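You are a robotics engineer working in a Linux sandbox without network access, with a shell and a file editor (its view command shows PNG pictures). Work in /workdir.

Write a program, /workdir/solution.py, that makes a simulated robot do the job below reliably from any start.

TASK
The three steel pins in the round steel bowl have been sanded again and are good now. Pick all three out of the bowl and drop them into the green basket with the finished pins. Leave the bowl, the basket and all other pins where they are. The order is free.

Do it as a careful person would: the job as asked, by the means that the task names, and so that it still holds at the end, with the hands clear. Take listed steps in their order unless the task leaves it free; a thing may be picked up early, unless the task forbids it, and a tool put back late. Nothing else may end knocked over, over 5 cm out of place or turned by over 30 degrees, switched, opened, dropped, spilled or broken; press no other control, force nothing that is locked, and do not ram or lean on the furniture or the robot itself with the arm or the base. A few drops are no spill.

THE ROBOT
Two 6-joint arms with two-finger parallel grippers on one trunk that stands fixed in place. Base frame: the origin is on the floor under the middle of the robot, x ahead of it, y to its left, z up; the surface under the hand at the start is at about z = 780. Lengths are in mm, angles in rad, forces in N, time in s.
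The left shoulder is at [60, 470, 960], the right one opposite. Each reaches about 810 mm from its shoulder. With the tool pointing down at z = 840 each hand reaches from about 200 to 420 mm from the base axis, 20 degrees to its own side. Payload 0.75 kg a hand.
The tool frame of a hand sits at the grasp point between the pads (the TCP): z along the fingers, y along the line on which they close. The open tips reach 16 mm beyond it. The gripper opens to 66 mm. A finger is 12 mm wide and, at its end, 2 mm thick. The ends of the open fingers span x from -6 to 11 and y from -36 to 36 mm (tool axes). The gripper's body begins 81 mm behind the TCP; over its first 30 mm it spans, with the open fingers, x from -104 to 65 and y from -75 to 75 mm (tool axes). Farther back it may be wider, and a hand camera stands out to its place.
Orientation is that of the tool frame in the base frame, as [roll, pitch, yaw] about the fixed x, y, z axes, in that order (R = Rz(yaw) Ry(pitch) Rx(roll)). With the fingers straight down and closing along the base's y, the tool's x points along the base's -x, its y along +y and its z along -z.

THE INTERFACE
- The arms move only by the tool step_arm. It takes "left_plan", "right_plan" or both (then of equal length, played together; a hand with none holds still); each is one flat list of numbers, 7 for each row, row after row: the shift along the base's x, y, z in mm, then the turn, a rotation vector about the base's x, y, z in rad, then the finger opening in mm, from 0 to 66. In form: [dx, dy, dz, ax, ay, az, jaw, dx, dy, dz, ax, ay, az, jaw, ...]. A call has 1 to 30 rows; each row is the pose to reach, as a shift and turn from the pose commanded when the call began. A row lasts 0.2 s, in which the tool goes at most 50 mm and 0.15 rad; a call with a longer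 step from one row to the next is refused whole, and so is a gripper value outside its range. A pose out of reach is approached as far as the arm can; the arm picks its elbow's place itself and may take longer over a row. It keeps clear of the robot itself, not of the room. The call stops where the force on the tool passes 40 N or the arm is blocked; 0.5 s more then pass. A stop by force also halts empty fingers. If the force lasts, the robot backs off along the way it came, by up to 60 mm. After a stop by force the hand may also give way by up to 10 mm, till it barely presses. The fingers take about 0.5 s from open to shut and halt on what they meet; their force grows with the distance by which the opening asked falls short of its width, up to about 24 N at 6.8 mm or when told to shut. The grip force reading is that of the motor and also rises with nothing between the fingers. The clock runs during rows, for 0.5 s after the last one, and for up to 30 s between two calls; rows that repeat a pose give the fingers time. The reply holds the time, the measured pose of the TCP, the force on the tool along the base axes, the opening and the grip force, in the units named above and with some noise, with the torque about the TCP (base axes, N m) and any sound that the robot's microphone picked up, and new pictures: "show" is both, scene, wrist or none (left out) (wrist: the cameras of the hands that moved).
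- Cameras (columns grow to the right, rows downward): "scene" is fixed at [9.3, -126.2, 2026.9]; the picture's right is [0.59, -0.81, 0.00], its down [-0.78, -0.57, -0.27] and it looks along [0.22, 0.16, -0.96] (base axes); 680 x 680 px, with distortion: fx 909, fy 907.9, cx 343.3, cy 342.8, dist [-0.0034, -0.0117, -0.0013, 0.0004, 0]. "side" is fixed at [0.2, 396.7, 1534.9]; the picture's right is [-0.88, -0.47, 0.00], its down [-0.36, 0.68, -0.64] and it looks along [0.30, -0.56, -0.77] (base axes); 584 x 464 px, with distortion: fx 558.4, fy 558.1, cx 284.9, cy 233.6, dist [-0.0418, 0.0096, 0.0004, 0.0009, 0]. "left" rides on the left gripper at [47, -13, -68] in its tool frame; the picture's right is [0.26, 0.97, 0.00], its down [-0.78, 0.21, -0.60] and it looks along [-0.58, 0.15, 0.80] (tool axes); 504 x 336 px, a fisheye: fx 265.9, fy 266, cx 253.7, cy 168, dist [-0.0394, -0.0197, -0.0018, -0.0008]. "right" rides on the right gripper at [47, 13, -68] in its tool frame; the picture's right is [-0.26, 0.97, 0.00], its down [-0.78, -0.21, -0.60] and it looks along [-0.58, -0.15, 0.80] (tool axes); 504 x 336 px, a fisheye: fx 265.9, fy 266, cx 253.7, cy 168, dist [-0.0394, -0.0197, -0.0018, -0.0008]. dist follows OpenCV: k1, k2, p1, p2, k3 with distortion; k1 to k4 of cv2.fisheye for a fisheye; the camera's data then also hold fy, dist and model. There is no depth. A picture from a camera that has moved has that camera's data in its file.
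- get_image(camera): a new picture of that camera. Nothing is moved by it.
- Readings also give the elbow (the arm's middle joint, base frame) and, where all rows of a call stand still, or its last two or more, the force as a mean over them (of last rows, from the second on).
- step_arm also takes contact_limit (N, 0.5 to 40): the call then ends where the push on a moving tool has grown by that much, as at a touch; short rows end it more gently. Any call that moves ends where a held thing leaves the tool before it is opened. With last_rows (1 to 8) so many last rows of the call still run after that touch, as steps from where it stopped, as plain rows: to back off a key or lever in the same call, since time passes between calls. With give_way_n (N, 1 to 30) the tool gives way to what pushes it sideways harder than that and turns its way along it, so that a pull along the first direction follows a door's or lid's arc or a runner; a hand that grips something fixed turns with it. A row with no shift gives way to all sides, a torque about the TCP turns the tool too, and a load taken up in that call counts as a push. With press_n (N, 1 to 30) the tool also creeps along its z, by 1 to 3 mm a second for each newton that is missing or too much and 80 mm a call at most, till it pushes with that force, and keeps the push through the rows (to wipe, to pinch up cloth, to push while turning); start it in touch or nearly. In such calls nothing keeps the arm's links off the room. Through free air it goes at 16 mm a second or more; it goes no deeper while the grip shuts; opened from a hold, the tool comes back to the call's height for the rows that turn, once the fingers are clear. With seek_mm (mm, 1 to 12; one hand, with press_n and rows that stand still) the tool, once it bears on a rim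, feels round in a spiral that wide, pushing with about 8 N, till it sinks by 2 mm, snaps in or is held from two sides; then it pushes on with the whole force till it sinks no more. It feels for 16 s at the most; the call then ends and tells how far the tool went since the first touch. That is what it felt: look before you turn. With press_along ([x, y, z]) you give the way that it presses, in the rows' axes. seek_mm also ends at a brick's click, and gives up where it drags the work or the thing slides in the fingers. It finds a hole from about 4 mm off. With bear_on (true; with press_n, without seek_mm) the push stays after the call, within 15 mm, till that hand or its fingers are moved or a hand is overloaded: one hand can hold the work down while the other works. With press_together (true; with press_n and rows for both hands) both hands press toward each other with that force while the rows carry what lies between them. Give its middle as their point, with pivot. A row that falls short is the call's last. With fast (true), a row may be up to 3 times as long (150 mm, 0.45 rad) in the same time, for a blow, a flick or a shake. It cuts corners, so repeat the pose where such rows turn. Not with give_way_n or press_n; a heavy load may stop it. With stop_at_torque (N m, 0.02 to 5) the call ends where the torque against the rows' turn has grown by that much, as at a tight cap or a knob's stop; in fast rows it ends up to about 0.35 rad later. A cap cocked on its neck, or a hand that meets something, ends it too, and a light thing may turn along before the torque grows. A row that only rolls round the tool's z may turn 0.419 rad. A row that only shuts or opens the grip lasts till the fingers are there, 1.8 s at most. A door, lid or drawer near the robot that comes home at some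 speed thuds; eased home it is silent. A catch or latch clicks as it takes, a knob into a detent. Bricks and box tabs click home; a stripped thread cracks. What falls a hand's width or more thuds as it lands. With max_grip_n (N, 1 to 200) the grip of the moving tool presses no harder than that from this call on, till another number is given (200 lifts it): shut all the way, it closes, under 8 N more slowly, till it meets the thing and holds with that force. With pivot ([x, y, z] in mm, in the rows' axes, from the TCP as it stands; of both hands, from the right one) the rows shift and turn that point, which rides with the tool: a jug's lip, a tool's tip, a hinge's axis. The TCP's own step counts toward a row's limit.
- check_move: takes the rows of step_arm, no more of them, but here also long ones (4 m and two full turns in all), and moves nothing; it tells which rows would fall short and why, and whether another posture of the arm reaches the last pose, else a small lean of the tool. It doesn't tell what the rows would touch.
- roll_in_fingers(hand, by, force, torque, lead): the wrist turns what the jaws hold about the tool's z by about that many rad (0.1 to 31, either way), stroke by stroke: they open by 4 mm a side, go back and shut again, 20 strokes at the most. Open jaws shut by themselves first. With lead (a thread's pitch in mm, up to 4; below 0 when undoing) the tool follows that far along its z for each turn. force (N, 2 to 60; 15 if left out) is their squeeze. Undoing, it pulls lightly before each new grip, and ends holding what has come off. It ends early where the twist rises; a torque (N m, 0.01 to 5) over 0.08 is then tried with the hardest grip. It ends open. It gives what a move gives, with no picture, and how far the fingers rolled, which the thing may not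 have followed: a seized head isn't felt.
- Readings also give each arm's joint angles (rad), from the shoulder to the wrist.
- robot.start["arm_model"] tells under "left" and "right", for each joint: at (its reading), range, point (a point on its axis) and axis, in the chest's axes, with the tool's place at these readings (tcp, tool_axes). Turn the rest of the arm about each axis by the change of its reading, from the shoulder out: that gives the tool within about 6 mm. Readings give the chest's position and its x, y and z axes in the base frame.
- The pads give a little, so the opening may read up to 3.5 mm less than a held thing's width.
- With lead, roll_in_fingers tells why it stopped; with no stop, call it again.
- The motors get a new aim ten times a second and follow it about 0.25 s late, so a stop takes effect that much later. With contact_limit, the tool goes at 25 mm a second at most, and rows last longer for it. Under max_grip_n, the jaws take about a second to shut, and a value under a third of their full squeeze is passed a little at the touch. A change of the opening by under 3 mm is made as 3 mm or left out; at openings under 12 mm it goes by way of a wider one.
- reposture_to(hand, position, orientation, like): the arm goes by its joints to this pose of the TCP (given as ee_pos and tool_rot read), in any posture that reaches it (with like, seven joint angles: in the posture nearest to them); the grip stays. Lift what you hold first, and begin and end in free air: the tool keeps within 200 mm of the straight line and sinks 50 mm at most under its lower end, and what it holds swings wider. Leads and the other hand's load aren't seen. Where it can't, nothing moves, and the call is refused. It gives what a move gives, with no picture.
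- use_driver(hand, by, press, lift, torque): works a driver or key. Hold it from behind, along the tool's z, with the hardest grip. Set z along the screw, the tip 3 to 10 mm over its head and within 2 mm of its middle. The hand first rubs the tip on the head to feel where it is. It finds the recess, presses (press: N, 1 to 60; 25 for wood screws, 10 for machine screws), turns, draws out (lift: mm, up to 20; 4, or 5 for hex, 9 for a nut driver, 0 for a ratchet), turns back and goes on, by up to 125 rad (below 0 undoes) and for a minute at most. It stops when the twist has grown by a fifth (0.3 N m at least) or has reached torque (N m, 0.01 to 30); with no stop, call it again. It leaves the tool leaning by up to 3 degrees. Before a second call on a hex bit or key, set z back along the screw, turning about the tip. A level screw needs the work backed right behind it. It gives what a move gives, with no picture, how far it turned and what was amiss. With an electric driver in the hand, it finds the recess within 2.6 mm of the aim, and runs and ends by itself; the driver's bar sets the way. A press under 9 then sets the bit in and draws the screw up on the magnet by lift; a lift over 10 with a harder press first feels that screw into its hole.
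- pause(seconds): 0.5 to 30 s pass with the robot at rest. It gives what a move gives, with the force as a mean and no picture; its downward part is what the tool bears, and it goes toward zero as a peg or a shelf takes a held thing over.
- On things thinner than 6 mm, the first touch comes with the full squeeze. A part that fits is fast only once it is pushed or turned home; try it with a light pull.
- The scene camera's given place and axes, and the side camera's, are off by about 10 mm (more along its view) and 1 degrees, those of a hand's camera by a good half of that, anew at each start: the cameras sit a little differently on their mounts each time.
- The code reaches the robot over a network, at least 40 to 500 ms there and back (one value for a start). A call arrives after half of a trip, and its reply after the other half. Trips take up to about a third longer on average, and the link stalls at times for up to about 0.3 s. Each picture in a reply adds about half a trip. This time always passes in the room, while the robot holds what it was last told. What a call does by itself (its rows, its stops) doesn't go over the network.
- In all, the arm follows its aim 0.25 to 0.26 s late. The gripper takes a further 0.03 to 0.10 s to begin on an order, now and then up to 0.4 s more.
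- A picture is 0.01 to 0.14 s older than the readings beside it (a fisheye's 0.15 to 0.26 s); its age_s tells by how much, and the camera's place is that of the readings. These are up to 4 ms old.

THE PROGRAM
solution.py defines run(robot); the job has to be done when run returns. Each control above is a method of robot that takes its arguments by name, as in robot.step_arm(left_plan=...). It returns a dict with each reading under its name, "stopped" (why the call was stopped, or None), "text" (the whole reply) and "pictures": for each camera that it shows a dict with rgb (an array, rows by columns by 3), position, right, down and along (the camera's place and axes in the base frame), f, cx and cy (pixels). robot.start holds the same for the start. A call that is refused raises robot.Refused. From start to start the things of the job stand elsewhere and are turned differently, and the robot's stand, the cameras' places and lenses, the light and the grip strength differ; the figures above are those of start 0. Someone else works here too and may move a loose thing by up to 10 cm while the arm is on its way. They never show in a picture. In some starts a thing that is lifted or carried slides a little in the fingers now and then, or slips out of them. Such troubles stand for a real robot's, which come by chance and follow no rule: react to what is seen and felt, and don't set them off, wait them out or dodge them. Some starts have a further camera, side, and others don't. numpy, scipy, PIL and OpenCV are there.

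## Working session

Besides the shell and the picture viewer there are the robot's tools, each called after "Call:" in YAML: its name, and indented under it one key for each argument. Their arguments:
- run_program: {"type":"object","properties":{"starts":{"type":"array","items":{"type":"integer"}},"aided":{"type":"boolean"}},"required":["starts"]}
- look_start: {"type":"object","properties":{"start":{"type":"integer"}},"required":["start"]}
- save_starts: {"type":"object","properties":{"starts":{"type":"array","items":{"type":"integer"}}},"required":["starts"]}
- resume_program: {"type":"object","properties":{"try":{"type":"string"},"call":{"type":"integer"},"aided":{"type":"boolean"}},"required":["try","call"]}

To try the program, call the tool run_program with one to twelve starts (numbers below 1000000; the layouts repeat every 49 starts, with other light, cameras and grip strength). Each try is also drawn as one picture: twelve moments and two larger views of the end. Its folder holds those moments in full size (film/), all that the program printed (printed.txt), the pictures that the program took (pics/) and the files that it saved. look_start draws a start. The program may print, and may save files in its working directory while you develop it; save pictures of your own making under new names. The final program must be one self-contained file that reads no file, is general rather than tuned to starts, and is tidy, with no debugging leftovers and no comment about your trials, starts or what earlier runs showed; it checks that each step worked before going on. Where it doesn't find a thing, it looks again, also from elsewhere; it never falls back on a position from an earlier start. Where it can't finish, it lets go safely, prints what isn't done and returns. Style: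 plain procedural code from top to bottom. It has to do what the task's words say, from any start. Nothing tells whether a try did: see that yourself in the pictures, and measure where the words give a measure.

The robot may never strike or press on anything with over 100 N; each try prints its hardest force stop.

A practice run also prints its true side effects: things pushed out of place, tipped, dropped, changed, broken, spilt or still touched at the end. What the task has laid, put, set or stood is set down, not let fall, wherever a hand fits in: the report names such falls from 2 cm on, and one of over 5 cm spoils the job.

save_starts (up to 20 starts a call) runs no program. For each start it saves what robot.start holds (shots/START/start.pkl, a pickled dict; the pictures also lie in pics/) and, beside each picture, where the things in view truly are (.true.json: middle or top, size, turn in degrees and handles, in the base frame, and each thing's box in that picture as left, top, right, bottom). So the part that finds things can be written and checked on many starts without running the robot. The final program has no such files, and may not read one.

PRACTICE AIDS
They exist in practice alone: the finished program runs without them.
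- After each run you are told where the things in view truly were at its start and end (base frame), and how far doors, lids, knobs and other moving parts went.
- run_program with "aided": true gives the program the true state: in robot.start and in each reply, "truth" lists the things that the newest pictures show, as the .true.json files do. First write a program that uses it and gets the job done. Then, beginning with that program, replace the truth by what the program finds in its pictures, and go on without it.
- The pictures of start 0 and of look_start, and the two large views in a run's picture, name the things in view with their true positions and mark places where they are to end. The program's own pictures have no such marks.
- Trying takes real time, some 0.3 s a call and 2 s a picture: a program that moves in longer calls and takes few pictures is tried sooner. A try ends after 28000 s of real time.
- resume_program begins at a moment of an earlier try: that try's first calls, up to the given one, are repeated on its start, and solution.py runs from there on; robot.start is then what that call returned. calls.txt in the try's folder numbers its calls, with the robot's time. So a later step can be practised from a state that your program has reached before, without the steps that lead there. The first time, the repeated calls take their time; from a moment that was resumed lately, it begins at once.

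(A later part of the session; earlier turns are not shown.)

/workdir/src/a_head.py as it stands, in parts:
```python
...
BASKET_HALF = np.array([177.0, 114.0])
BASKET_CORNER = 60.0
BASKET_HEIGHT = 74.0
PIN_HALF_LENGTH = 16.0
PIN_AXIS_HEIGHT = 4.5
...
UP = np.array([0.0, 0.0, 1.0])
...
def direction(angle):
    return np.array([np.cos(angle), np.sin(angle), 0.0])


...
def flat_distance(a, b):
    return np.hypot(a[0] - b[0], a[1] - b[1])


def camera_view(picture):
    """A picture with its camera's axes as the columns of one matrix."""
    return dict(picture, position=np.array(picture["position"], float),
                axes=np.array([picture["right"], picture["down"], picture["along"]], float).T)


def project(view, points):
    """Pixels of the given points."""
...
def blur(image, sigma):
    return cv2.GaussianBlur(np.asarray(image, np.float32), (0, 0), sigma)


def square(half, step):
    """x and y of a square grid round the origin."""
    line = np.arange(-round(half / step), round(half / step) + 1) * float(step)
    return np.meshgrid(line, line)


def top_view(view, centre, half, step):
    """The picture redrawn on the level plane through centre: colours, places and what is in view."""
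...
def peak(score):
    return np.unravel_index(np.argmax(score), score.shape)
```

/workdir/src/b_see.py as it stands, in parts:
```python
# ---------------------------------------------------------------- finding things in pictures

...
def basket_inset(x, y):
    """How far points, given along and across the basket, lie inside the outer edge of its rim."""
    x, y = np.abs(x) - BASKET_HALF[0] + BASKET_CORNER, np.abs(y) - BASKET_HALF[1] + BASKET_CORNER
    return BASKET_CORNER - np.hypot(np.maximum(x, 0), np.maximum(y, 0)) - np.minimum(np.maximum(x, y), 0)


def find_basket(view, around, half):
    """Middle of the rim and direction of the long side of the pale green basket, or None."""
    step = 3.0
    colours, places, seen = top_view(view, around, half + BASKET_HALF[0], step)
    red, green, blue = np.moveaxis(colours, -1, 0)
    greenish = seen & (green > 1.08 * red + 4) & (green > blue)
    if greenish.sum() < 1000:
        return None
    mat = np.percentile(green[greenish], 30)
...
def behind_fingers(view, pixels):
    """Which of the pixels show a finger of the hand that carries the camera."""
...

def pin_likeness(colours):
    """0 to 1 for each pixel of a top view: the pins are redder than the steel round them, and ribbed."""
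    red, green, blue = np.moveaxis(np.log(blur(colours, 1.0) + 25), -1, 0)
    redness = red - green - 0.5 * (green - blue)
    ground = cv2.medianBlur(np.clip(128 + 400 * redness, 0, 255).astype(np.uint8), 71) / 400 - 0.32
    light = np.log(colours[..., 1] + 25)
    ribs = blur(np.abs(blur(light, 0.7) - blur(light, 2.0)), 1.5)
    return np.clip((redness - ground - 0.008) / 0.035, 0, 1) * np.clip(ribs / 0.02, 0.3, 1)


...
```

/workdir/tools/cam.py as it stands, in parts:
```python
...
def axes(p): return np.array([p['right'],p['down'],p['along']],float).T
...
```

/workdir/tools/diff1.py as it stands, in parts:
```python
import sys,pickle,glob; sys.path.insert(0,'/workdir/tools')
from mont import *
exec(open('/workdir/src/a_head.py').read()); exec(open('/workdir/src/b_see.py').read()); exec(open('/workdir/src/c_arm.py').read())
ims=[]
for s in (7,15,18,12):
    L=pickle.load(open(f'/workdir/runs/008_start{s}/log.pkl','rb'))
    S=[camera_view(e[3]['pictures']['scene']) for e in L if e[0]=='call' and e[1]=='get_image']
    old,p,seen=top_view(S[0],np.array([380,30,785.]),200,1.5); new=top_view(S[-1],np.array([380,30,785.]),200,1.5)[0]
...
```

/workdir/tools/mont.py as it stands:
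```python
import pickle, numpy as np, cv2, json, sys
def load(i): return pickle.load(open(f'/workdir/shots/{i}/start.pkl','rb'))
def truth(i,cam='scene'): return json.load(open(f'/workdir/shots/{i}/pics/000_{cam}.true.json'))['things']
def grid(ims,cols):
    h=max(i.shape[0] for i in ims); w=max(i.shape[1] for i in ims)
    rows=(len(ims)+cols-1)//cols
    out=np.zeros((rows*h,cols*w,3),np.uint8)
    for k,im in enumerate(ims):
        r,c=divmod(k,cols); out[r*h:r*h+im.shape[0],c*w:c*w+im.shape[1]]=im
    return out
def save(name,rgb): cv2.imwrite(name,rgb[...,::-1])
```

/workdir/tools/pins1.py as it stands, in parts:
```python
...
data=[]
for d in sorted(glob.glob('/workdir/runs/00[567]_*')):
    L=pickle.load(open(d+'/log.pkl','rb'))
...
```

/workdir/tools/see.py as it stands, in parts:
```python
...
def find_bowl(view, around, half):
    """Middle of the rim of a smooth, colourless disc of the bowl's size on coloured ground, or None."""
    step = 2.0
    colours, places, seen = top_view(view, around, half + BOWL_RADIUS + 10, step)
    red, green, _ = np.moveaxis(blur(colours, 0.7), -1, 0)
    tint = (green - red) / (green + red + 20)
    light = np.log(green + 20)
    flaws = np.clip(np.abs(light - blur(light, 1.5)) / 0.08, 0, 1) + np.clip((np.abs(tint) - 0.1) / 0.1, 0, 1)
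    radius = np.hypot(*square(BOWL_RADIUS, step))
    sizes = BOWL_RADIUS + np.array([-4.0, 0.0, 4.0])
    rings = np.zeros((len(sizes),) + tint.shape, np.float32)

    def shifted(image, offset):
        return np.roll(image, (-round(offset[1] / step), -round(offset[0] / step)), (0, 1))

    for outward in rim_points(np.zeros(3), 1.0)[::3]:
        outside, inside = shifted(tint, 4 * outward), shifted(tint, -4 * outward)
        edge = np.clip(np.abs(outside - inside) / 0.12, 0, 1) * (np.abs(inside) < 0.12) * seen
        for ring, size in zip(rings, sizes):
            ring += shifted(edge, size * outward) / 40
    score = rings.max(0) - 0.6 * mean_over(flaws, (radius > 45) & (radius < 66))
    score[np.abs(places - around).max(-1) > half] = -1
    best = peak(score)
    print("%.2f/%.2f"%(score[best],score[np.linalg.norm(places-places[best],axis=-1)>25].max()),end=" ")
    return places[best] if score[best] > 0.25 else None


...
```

View /workdir/view/a.png

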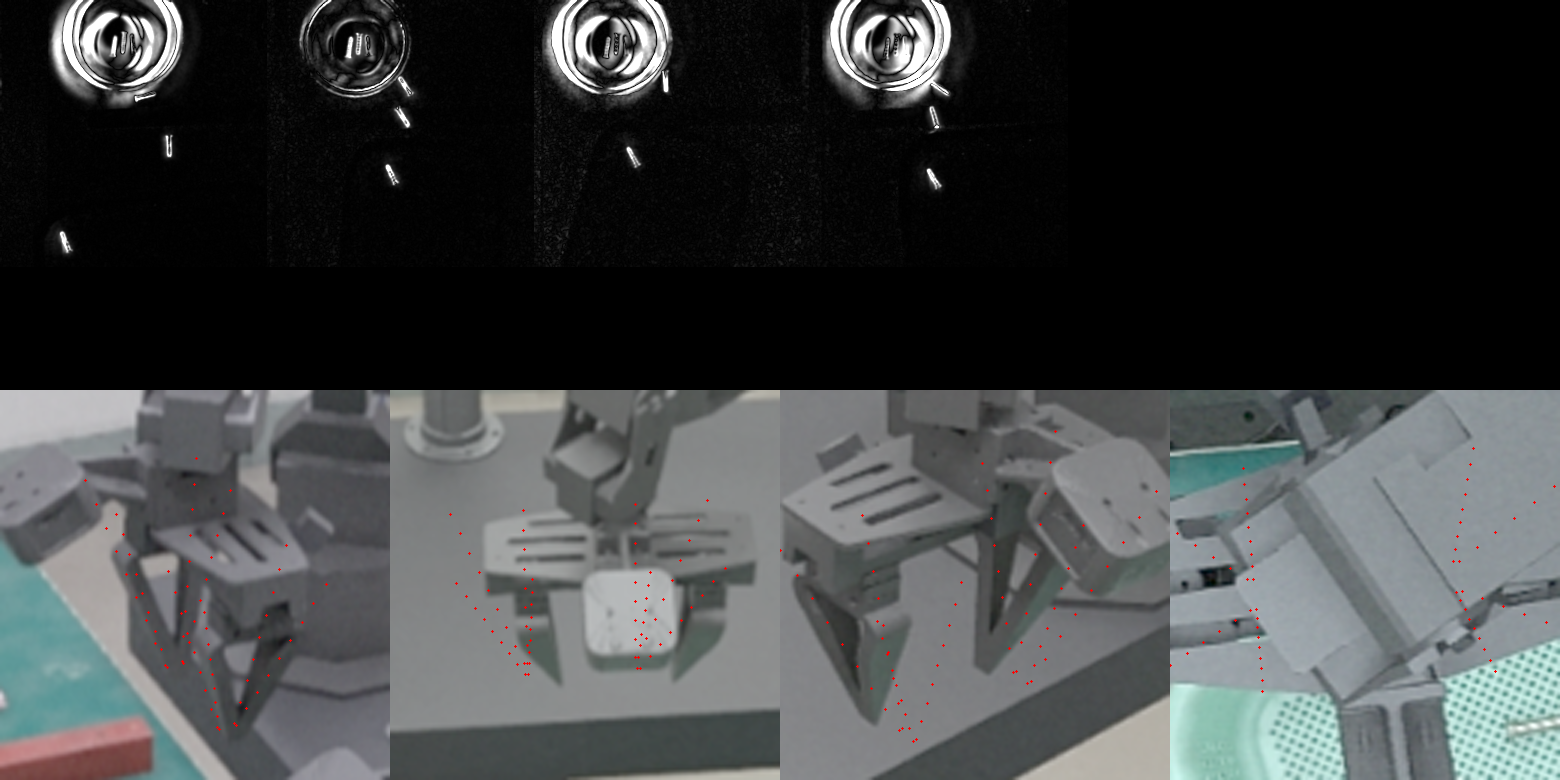

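```bash
cd /workdir && mkdir -p old && cp src/*.py old/ && python3 - <<'E'
s=open('src/b_see.py').read()
i=s.index('def pin_likeness')
s=s[:i]+'''def plain_colour(view, centre, half):
    """The colour of the steel round a point, as ratios to its green."""
    colours, _, seen = top_view(view, centre, half, 2.0)
    plain = colours[seen & (colours.max(-1) < 225) & (colours.min(-1) > 30)]
    return np.median(plain / plain[:, 1:2], 0) if len(plain) else np.ones(3)


def redness(colours, steel):
    red, green, blue = np.moveaxis(np.log(blur(colours, 1.0) / steel + 25), -1, 0)
    return red - green - 0.5 * (green - blue)


def local_median(image, size):
    low, span = image.min(), np.ptp(image) + 1e-6
    return low + span / 255 * cv2.medianBlur(np.round(255 * (image - low) / span).astype(np.uint8), size)


def pin_likeness(colours, steel, step):
    """0 to 1 for each pixel of a top view: a pin is redder than steel or green ground, and paler than red."""
    tone = redness(colours, steel)
    ground = local_median(tone, 2 * round(17 / step) + 1)
    contrast = np.where(ground > 0.2, ground - tone, tone - ground)
    glare = blur(colours, 1.0).max(-1) > 235
    return ~glare * np.clip((contrast - 0.01 - 0.1 * np.abs(ground)) / (0.035 + 0.3 * np.abs(ground)), 0, 1)


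def distance_to_pin(points, pin):
    """Level distance from points to the pin's axis."""
    offset = (points - pin["centre"]) * [1, 1, 0]
    along = np.clip(offset @ direction(pin["angle"]), -PIN_HALF_LENGTH + 1, PIN_HALF_LENGTH - 1)
    return np.linalg.norm(offset - along[..., None] * direction(pin["angle"]), axis=-1)


def trace_pins(likeness, places, allowed):
    """The pin shapes in a top view whose middles lie where that is allowed, clearest first."""
    step = places[0, 1, 0] - places[0, 0, 0]
    likeness = likeness.astype(np.float32)
    x, y = square(22, step)

    def stencil(angle):
        along = np.abs(x * np.cos(angle) + y * np.sin(angle)) - PIN_HALF_LENGTH
        across = np.abs(y * np.cos(angle) - x * np.sin(angle))
        body = np.clip(2.8 - across, 0, 1) * np.clip(-along, 0, 1)
        flanks = np.clip(1.5 - np.abs(across - 4.7), 0, 1) * (along < -4)
        ends = np.clip(1.5 - np.abs(along - 2), 0, 1) * (across < 2.5)
        return (body / body.sum() - 0.5 * flanks / flanks.sum() - 0.15 * ends / ends.sum()).astype(np.float32)

    def mismatch(pose):
        patch = cv2.getRectSubPix(likeness, x.shape, (float(pose[0]), float(pose[1])))
        return -np.sum(patch * stencil(pose[2] / 20))

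    angles = np.radians(np.arange(0, 180, 6))
    stencils = [stencil(angle) for angle in angles]
    pins = []
    while len(pins) < 10:
        scores = allowed * np.array([cv2.filter2D(likeness, -1, kernel, borderType=cv2.BORDER_CONSTANT) for kernel in stencils])
        index, row, column = peak(scores)
        if scores[index, row, column] < 0.2:
            break
        first = np.array([column, row, 20 * angles[index]])
        fit = minimize(mismatch, first, method="Nelder-Mead",
                       options={"initial_simplex": first + np.eye(4, 3), "xatol": 0.1, "fatol": 1e-3})
        pins.append({"centre": places[0, 0] + step * np.r_[fit.x[:2], 0], "angle": fit.x[2] / 20, "match": -fit.fun})
        likeness[distance_to_pin(places, pins[-1]) < 4.5] = 0
    return pins


def find_pins(view, around, reach):
    """The pins that the hand's camera shows within reach of a point at the height of their axes."""
    step = 0.5
    colours, places, seen = top_view(view, around, reach + 22, step)
    seen &= ~behind_fingers(view, project(view, places))
    likeness = seen * pin_likeness(colours, view["steel"], step)
    return trace_pins(likeness, places, np.linalg.norm(places - around, axis=-1) <= reach)


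def pins_in_basket(view, basket):
    """The pins on the basket's floor; those from the bowl are dark, the finished ones bright."""
    step = 1.0
    colours, places, seen = top_view(view, basket["centre"] - (BASKET_DEPTH - PIN_AXIS_HEIGHT) * UP, BASKET_HALF[0], step)
    seen &= ~behind_fingers(view, project(view, places))
    inset = inset_of(places, basket)
    light = blur(colours[..., 1], 1.0)
    shade = light / (local_median(light, 35) + 1)
    pins = trace_pins(seen * (inset > 22) * pin_likeness(colours, np.ones(3), step), places, inset > 30)
    return [dict(pin, shade=shade[distance_to_pin(places, pin) < 2].mean()) for pin in pins]


def new_pins(before, after, around, half):
    """The pin shapes in a fixed camera's picture that were not in its earlier one."""
    old, places, seen = top_view(before, around, half, 1.0)
    change = np.log(blur(top_view(after, around, half, 1.0)[0], 0.8) + 25) - np.log(blur(old, 0.8) + 25)
    change = np.abs(change - np.median(change, (0, 1))).max(-1)
    return trace_pins(np.clip((change - local_median(change, 35) - 0.08) / 0.15, 0, 1), places, seen)
'''
s=s.replace('''def find_basket(''','''def inset_of(points, basket):
    offset = points - basket["centre"]
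    return basket_inset(offset @ direction(basket["angle"]), offset @ direction(basket["angle"] + np.pi / 2))


def find_basket(''')
open('src/b_see.py','w').write(s)
s=open('src/a_head.py').read()
s=s.replace("BASKET_HEIGHT = 74.0\n","BASKET_HEIGHT = 72.0\nBASKET_DEPTH = 69.0\n")
open('src/a_head.py','w').write(s)
E
cat > tools/pins5.py <<'E'
import sys,pickle,glob,time; sys.path.insert(0,'/workdir/tools')
from mont import *
exec(open('/workdir/src/a_head.py').read()); exec(open('/workdir/src/b_see.py').read())
data=pickle.load(open('/workdir/tools/pinviews.pkl','rb'))
white={}; true=[]; false=[]; dev=[]
for name,k,a,out in data:
    v=a[0]
    if k==0: white[name]=plain_colour(v,a[1],50)
    v['steel']=white[name]
    pins=find_pins(v,a[1],min(a[2],40))
    n=max(0,3-k//2)
    true+=[(round(p['match'],2),name,k) for p in pins[:n]]; false+=[(round(p['match'],2),name,k) for p in pins[n:]]
    if len(pins)<n: print('missing',name,k,len(pins))
    for p in pins[:n]:
        q=min(out,key=lambda q:flat_distance(q['centre'],p['centre'])); d=p['centre']-q['centre']
        dev.append((d@direction(q['angle']),d@direction(q['angle']+np.pi/2)))
print(sorted(true)[:8]); print(sorted(false)[::-1][:8]); print(np.abs(dev).max(0),np.std(dev,0))
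E
time python3 tools/pins5.py
cat > tools/bask1.py <<'E'
import sys,pickle,glob,time; sys.path.insert(0,'/workdir/tools')
from mont import *
exec(open('/workdir/src/a_head.py').read()); exec(open('/workdir/src/b_see.py').read())
for d in sorted(glob.glob('/workdir/runs/00[567]_*')):
    L=pickle.load(open(d+'/log.pkl','rb'))
    S=[camera_view(e[3]['pictures']['scene']) for e in L if e[0]=='call' and e[1]=='get_image' and 'scene' in e[3]['pictures']]
    o=d[-8:]
    for v in (S[0],S[-1]):
        b=find_basket(v,np.array([450,100,852.]),350)
        t=time.time(); P=pins_in_basket(v,b)
        o+=' | '+' '.join('%.2f/%.2f'%(p['match'],p['shade']) for p in sorted(P,key=lambda p:p['shade']))
    print(o.replace('0.','.'))
print(time.time()-t)
E
python3 tools/bask1.py
```

```text
missing 007_start18 1 2
[(np.float64(0.35), '007_start18', 0), (np.float64(0.41), '007_start18', 1), (np.float64(0.42), '006_start8', 0), (np.float64(0.43), '006_start2', 0), (np.float64(0.43), '006_start5', 0), (np.float64(0.45), '007_start18', 0), (np.float64(0.46), '006_start5', 0), (np.float64(0.46), '007_start13', 0)]
[(np.float64(0.27), '007_start15', 12), (np.float64(0.26), '007_start15', 6), (np.float64(0.26), '007_start15', 0), (np.float64(0.25), '007_start15', 10), (np.float64(0.25), '007_start15', 8), (np.float64(0.25), '007_start15', 4), (np.float64(0.24), '007_start15', 5), (np.float64(0.24), '006_start7', 6)]
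[13.05093927  0.49998621] [0.92719271 0.15341692]
5_start3 | .67/.82 .68/.87 .79/.92 .82/.92 | .88/.63 .80/.70 .85/.80 .65/.82 .64/.87 .81/.92 .81/.93
6_start0 | .84/.89 .81/.90 .83/.91 .85/.91 | .89/.61 .91/.67 .94/.76 .83/.89 .81/.90 .83/.91 .84/.91
6_start1 | .66/.86 .73/.87 .72/.88 .76/.92 | .87/.74 .82/.77 .86/.81 .66/.86 .72/.87 .73/.88 .75/.92
6_start2 | .79/.85 .75/.87 .89/.92 .88/.93 | .88/.66 .93/.70 .87/.73 .80/.85 .75/.87 .89/.92 .88/.93
6_start4 | .88/.89 .83/.91 .87/.93 .88/.96 | .90/.75 .88/.78 .90/.87 .88/.89 .85/.91 .88/.94 .88/.96
6_start5 | .75/.90 .74/.91 .86/.93 .81/.94 | .91/.67 .86/.74 .93/.80 .76/.90 .75/.91 .86/.93 .81/.94
6_start6 | .79/.88 .78/.88 .76/.90 .88/.93 | .91/.71 .86/.72 .90/.83 .78/.88 .81/.88 .75/.90 .86/.93
6_start7 | .68/.87 .86/.91 .82/.91 .87/.94 | .90/.66 .94/.67 .92/.76 .67/.87 .85/.90 .82/.91 .88/.94
6_start8 | .71/.88 .76/.90 .69/.91 .77/.94 | .90/.70 .90/.75 .85/.81 .74/.87 .69/.89 .72/.89 .77/.93
_start10 | .77/.88 .79/.88 .76/.90 .79/.92 | .92/.64 .94/.70 .87/.74 .78/.88 .78/.88 .77/.90 .78/.92
_start11 | .71/.87 .74/.89 .81/.93 .87/.96 | .90/.64 .88/.69 .91/.71 .74/.87 .76/.88 .80/.92 .87/.96
_start12 | .87/.87 .87/.89 .75/.90 .86/.91 | .85/.67 .92/.73 .92/.79 .84/.87 .78/.90 .88/.90 .86/.93
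_start13 | .73/.87 .66/.87 .62/.89 .66/.90 | .89/.63 .85/.73 .92/.79 .65/.86 .73/.87 .62/.90 .66/.90
_start14 | .58/.86 .70/.87 .50/.87 .51/.88 | .77/.66 .83/.73 .84/.77 .56/.86 .69/.86 .59/.87 .49/.88
_start15 | .85/.89 .76/.90 .75/.91 .88/.94 | .90/.69 .86/.74 .79/.82 .86/.89 .76/.90 .76/.90 .87/.94
_start16 | .80/.87 .73/.90 .86/.93 .86/.93 | .91/.60 .87/.69 .88/.75 .80/.87 .73/.90 .86/.93 .86/.93
_start17 | .74/.88 .80/.89 .79/.90 .87/.96 | .84/.50 .87/.58 .87/.79 .80/.88 .75/.88 .79/.90 .87/.96
_start18 | .69/.91 .71/.92 .76/.92 .71/.94 | .85/.75 .78/.78 .79/.81 .70/.91 .76/.92 .71/.92 .70/.94
_start19 | .84/.91 .82/.91 .88/.91 .81/.95 | .94/.53 .88/.76 .93/.86 .83/.91 .89/.91 .83/.92 .81/.94
7_start9 | .80/.90 .82/.91 .83/.93 .80/.97 | .91/.63 .92/.74 .94/.81 .81/.90 .81/.91 .83/.92 .80/.96
1.462386131286621
real	0m46.019s
user	0m44.741s
sys	0m0.955s
```

```bash
cd /workdir && cat > tools/pins6.py <<'E'
import sys,pickle,glob,time; sys.path.insert(0,'/workdir/tools')
from mont import *
exec(open('/workdir/src/a_head.py').read()); exec(open('/workdir/src/b_see.py').read())
data=pickle.load(open('/workdir/tools/pinviews.pkl','rb'))
white={}; ims=[]
for name,k,a,out in data:
    v=a[0]
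    if k==0: white[name]=plain_colour(v,a[1],50)
    if (name,k) in (('007_start18',0),('007_start18',1),('006_start8',0),('006_start2',0),('007_start15',6),('006_start7',6)):
        c,p,s=top_view(v,a[1],50,0.5)
        light=np.log(c[...,1]+25); ribs=blur(np.abs(blur(light,.7)-blur(light,2.)),1.5)
        g=lambda q:np.repeat(np.clip(q*255,0,255).astype(np.uint8)[...,None],3,2)
        ims+=[c.astype(np.uint8),g(0.3+redness(c,white[name])*6),g(pin_likeness(c,white[name],.5)),g(ribs/.06)]
save('/workdir/view/a.png',grid(ims,8))
E
python3 tools/pins6.py
```

```text
(no output)
```

View /workdir/view/a.png

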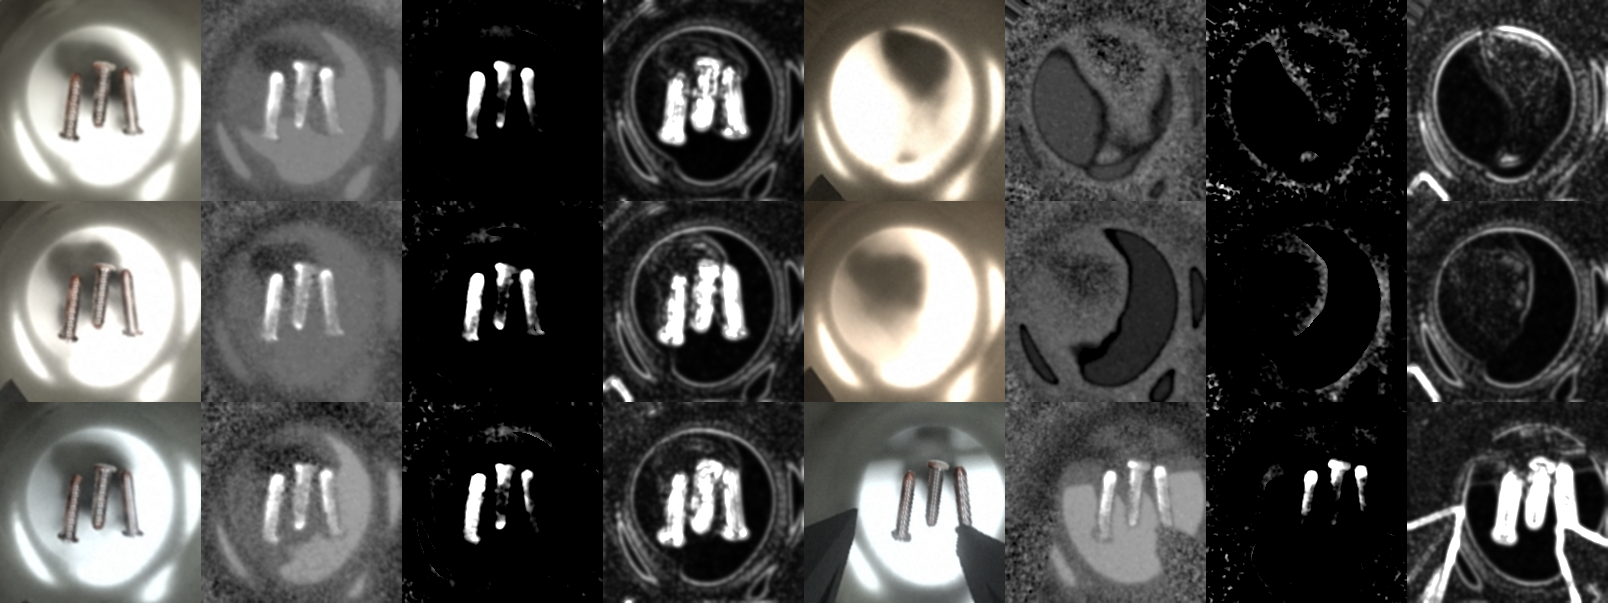

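```bash
cd /workdir && python3 - <<'E'
s=open('src/b_see.py').read()
s=s.replace('''    contrast = np.where(ground > 0.2, ground - tone, tone - ground)
    glare = blur(colours, 1.0).max(-1) > 235
    return ~glare * np.clip((contrast - 0.01 - 0.1 * np.abs(ground)) / (0.035 + 0.3 * np.abs(ground)), 0, 1)
''','''    ground[np.abs(ground) < 0.09] = 0
    contrast = np.where(ground > 0.2, ground - tone, tone - ground)
    glare = blur(colours, 1.0).max(-1) > 240
    return ~glare * np.clip((contrast - 0.008 - 0.1 * np.abs(ground)) / (0.03 + 0.3 * np.abs(ground)), 0, 1)
''')
s=s.replace('''    likeness = seen * pin_likeness(colours, view["steel"], step)
''','''    light = np.log(colours[..., 1] + 25)
    ribs = blur(np.abs(blur(light, 0.7) - blur(light, 2.0)), 1.5)
    likeness = seen * pin_likeness(colours, view["steel"], step) * np.clip((ribs - 0.01) / 0.02, 0, 1)
''')
s=s.replace('''    """The pins on the basket's floor; those from the bowl are dark, the finished ones bright."""''','''    """All the pins on the basket's floor."""''')
s=s.replace('''    light = blur(colours[..., 1], 1.0)
    shade = light / (local_median(light, 35) + 1)
    pins = trace_pins(seen * (inset > 22) * pin_likeness(colours, np.ones(3), step), places, inset > 30)
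    return [dict(pin, shade=shade[distance_to_pin(places, pin) < 2].mean()) for pin in pins]
''','''    return trace_pins(seen * (inset > 22) * pin_likeness(colours, np.ones(3), step), places, inset > 30)
''')
open('src/b_see.py','w').write(s)
E
sed -i 's/round(p\[.match.\],2)/round(float(p["match"]),2)/g' tools/pins5.py; python3 tools/pins5.py
```

```text
[(0.66, '006_start1', 2), (0.69, '006_start0', 3), (0.69, '006_start1', 1), (0.69, '006_start6', 2), (0.7, '006_start5', 1), (0.7, '007_start11', 1), (0.71, '006_start1', 1), (0.71, '007_start11', 1)]
[(0.44, '007_start11', 2), (0.43, '007_start9', 2), (0.36, '006_start8', 2), (0.35, '006_start7', 2), (0.35, '006_start6', 2), (0.34, '007_start11', 1), (0.33, '007_start11', 4), (0.33, '006_start5', 1)]
[5.12438272 1.55899852] [0.95025194 0.38889046]
```

```bash
cd /workdir && cat > tools/pins7.py <<'E'
import sys,pickle,glob,time; sys.path.insert(0,'/workdir/tools')
from mont import *
exec(open('/workdir/src/a_head.py').read()); src=open('/workdir/src/b_see.py').read()
data=pickle.load(open('/workdir/tools/pinviews.pkl','rb'))
T=np.array([[-14,3],[0,-2],[14,0.]]); A=np.array([98,95,84.])
def ev(label,pairs):
    s=src
    for a,b in pairs: assert a in s; s=s.replace(a,b)
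    exec(s,globals())
    white={}; tr=[];fa=[0];E={0:[],1:[]}
    for name,k,a,out in data:
        if k>6: continue
        v=a[0]
        if k==0: white[name]=plain_colour(v,a[1],50); c0=a[1]
        v['steel']=white[name]
        pins=out if label=='old' else find_pins(v,a[1],min(a[2],40)); n=max(0,3-k//2)
        tr+=[p['match'] for p in pins[:n]]; fa+=[p['match'] for p in pins[n:]]
        if k<2 and len(pins)>=3:
            P=sorted(pins[:3],key=lambda p:p['centre'][0])
            E[k].append([[*(p['centre'][:2]-c0[:2]-t),np.degrees(p['angle'])-an] for p,t,an in zip(P,T,A)])
    print(label,'min true %.2f max false %.2f'%(min(tr),max(fa)))
    for k in E: print('  ',np.mean(E[k],0).round(1).tolist(),np.std(E[k],0).round(1).tolist())
ev('old',[])
ev('new',[('< 4.5] = 0','< 5.5] = 0')])
ev('mid',[('< 4.5] = 0','< 5.5] = 0'),('contrast - 0.008','contrast - 0.012'),('(0.03 + 0.3','(0.045 + 0.3')])
E
python3 tools/pins7.py
```

```text
old min true 0.52 max false 0.45
   [[-0.4, -0.3, -0.9], [0.1, -0.8, -1.2], [-0.3, -0.5, -2.3]] [[0.2, 0.5, 0.9], [0.4, 0.4, 1.6], [0.3, 0.5, 1.2]]
   [[-0.3, -0.6, -1.0], [0.1, -0.6, -2.1], [-0.3, -2.0, -2.1]] [[0.3, 1.1, 1.1], [0.4, 0.5, 1.2], [0.4, 1.0, 1.5]]
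new min true 0.66 max false 0.25
   [[-0.3, 0.2, 0.0], [0.3, -0.6, 0.7], [-0.0, -0.1, -0.7]] [[0.4, 0.9, 3.4], [0.3, 0.5, 1.3], [0.4, 0.5, 1.3]]
   [[-0.4, 0.6, -1.3], [0.1, -0.4, -1.1], [-0.1, -2.4, -3.2]] [[0.4, 1.4, 1.2], [0.4, 0.6, 2.1], [0.5, 1.5, 2.0]]
mid min true 0.63 max false 0.00
   [[-0.3, -0.0, -0.8], [0.1, -0.6, -0.4], [-0.2, -0.4, -1.7]] [[0.2, 0.5, 1.1], [0.3, 0.4, 1.3], [0.3, 0.4, 1.1]]
   [[-0.2, -0.5, -1.2], [0.1, -0.5, -2.0], [-0.3, -2.2, -2.3]] [[0.3, 0.6, 0.7], [0.4, 0.5, 1.3], [0.5, 0.9, 1.2]]
```

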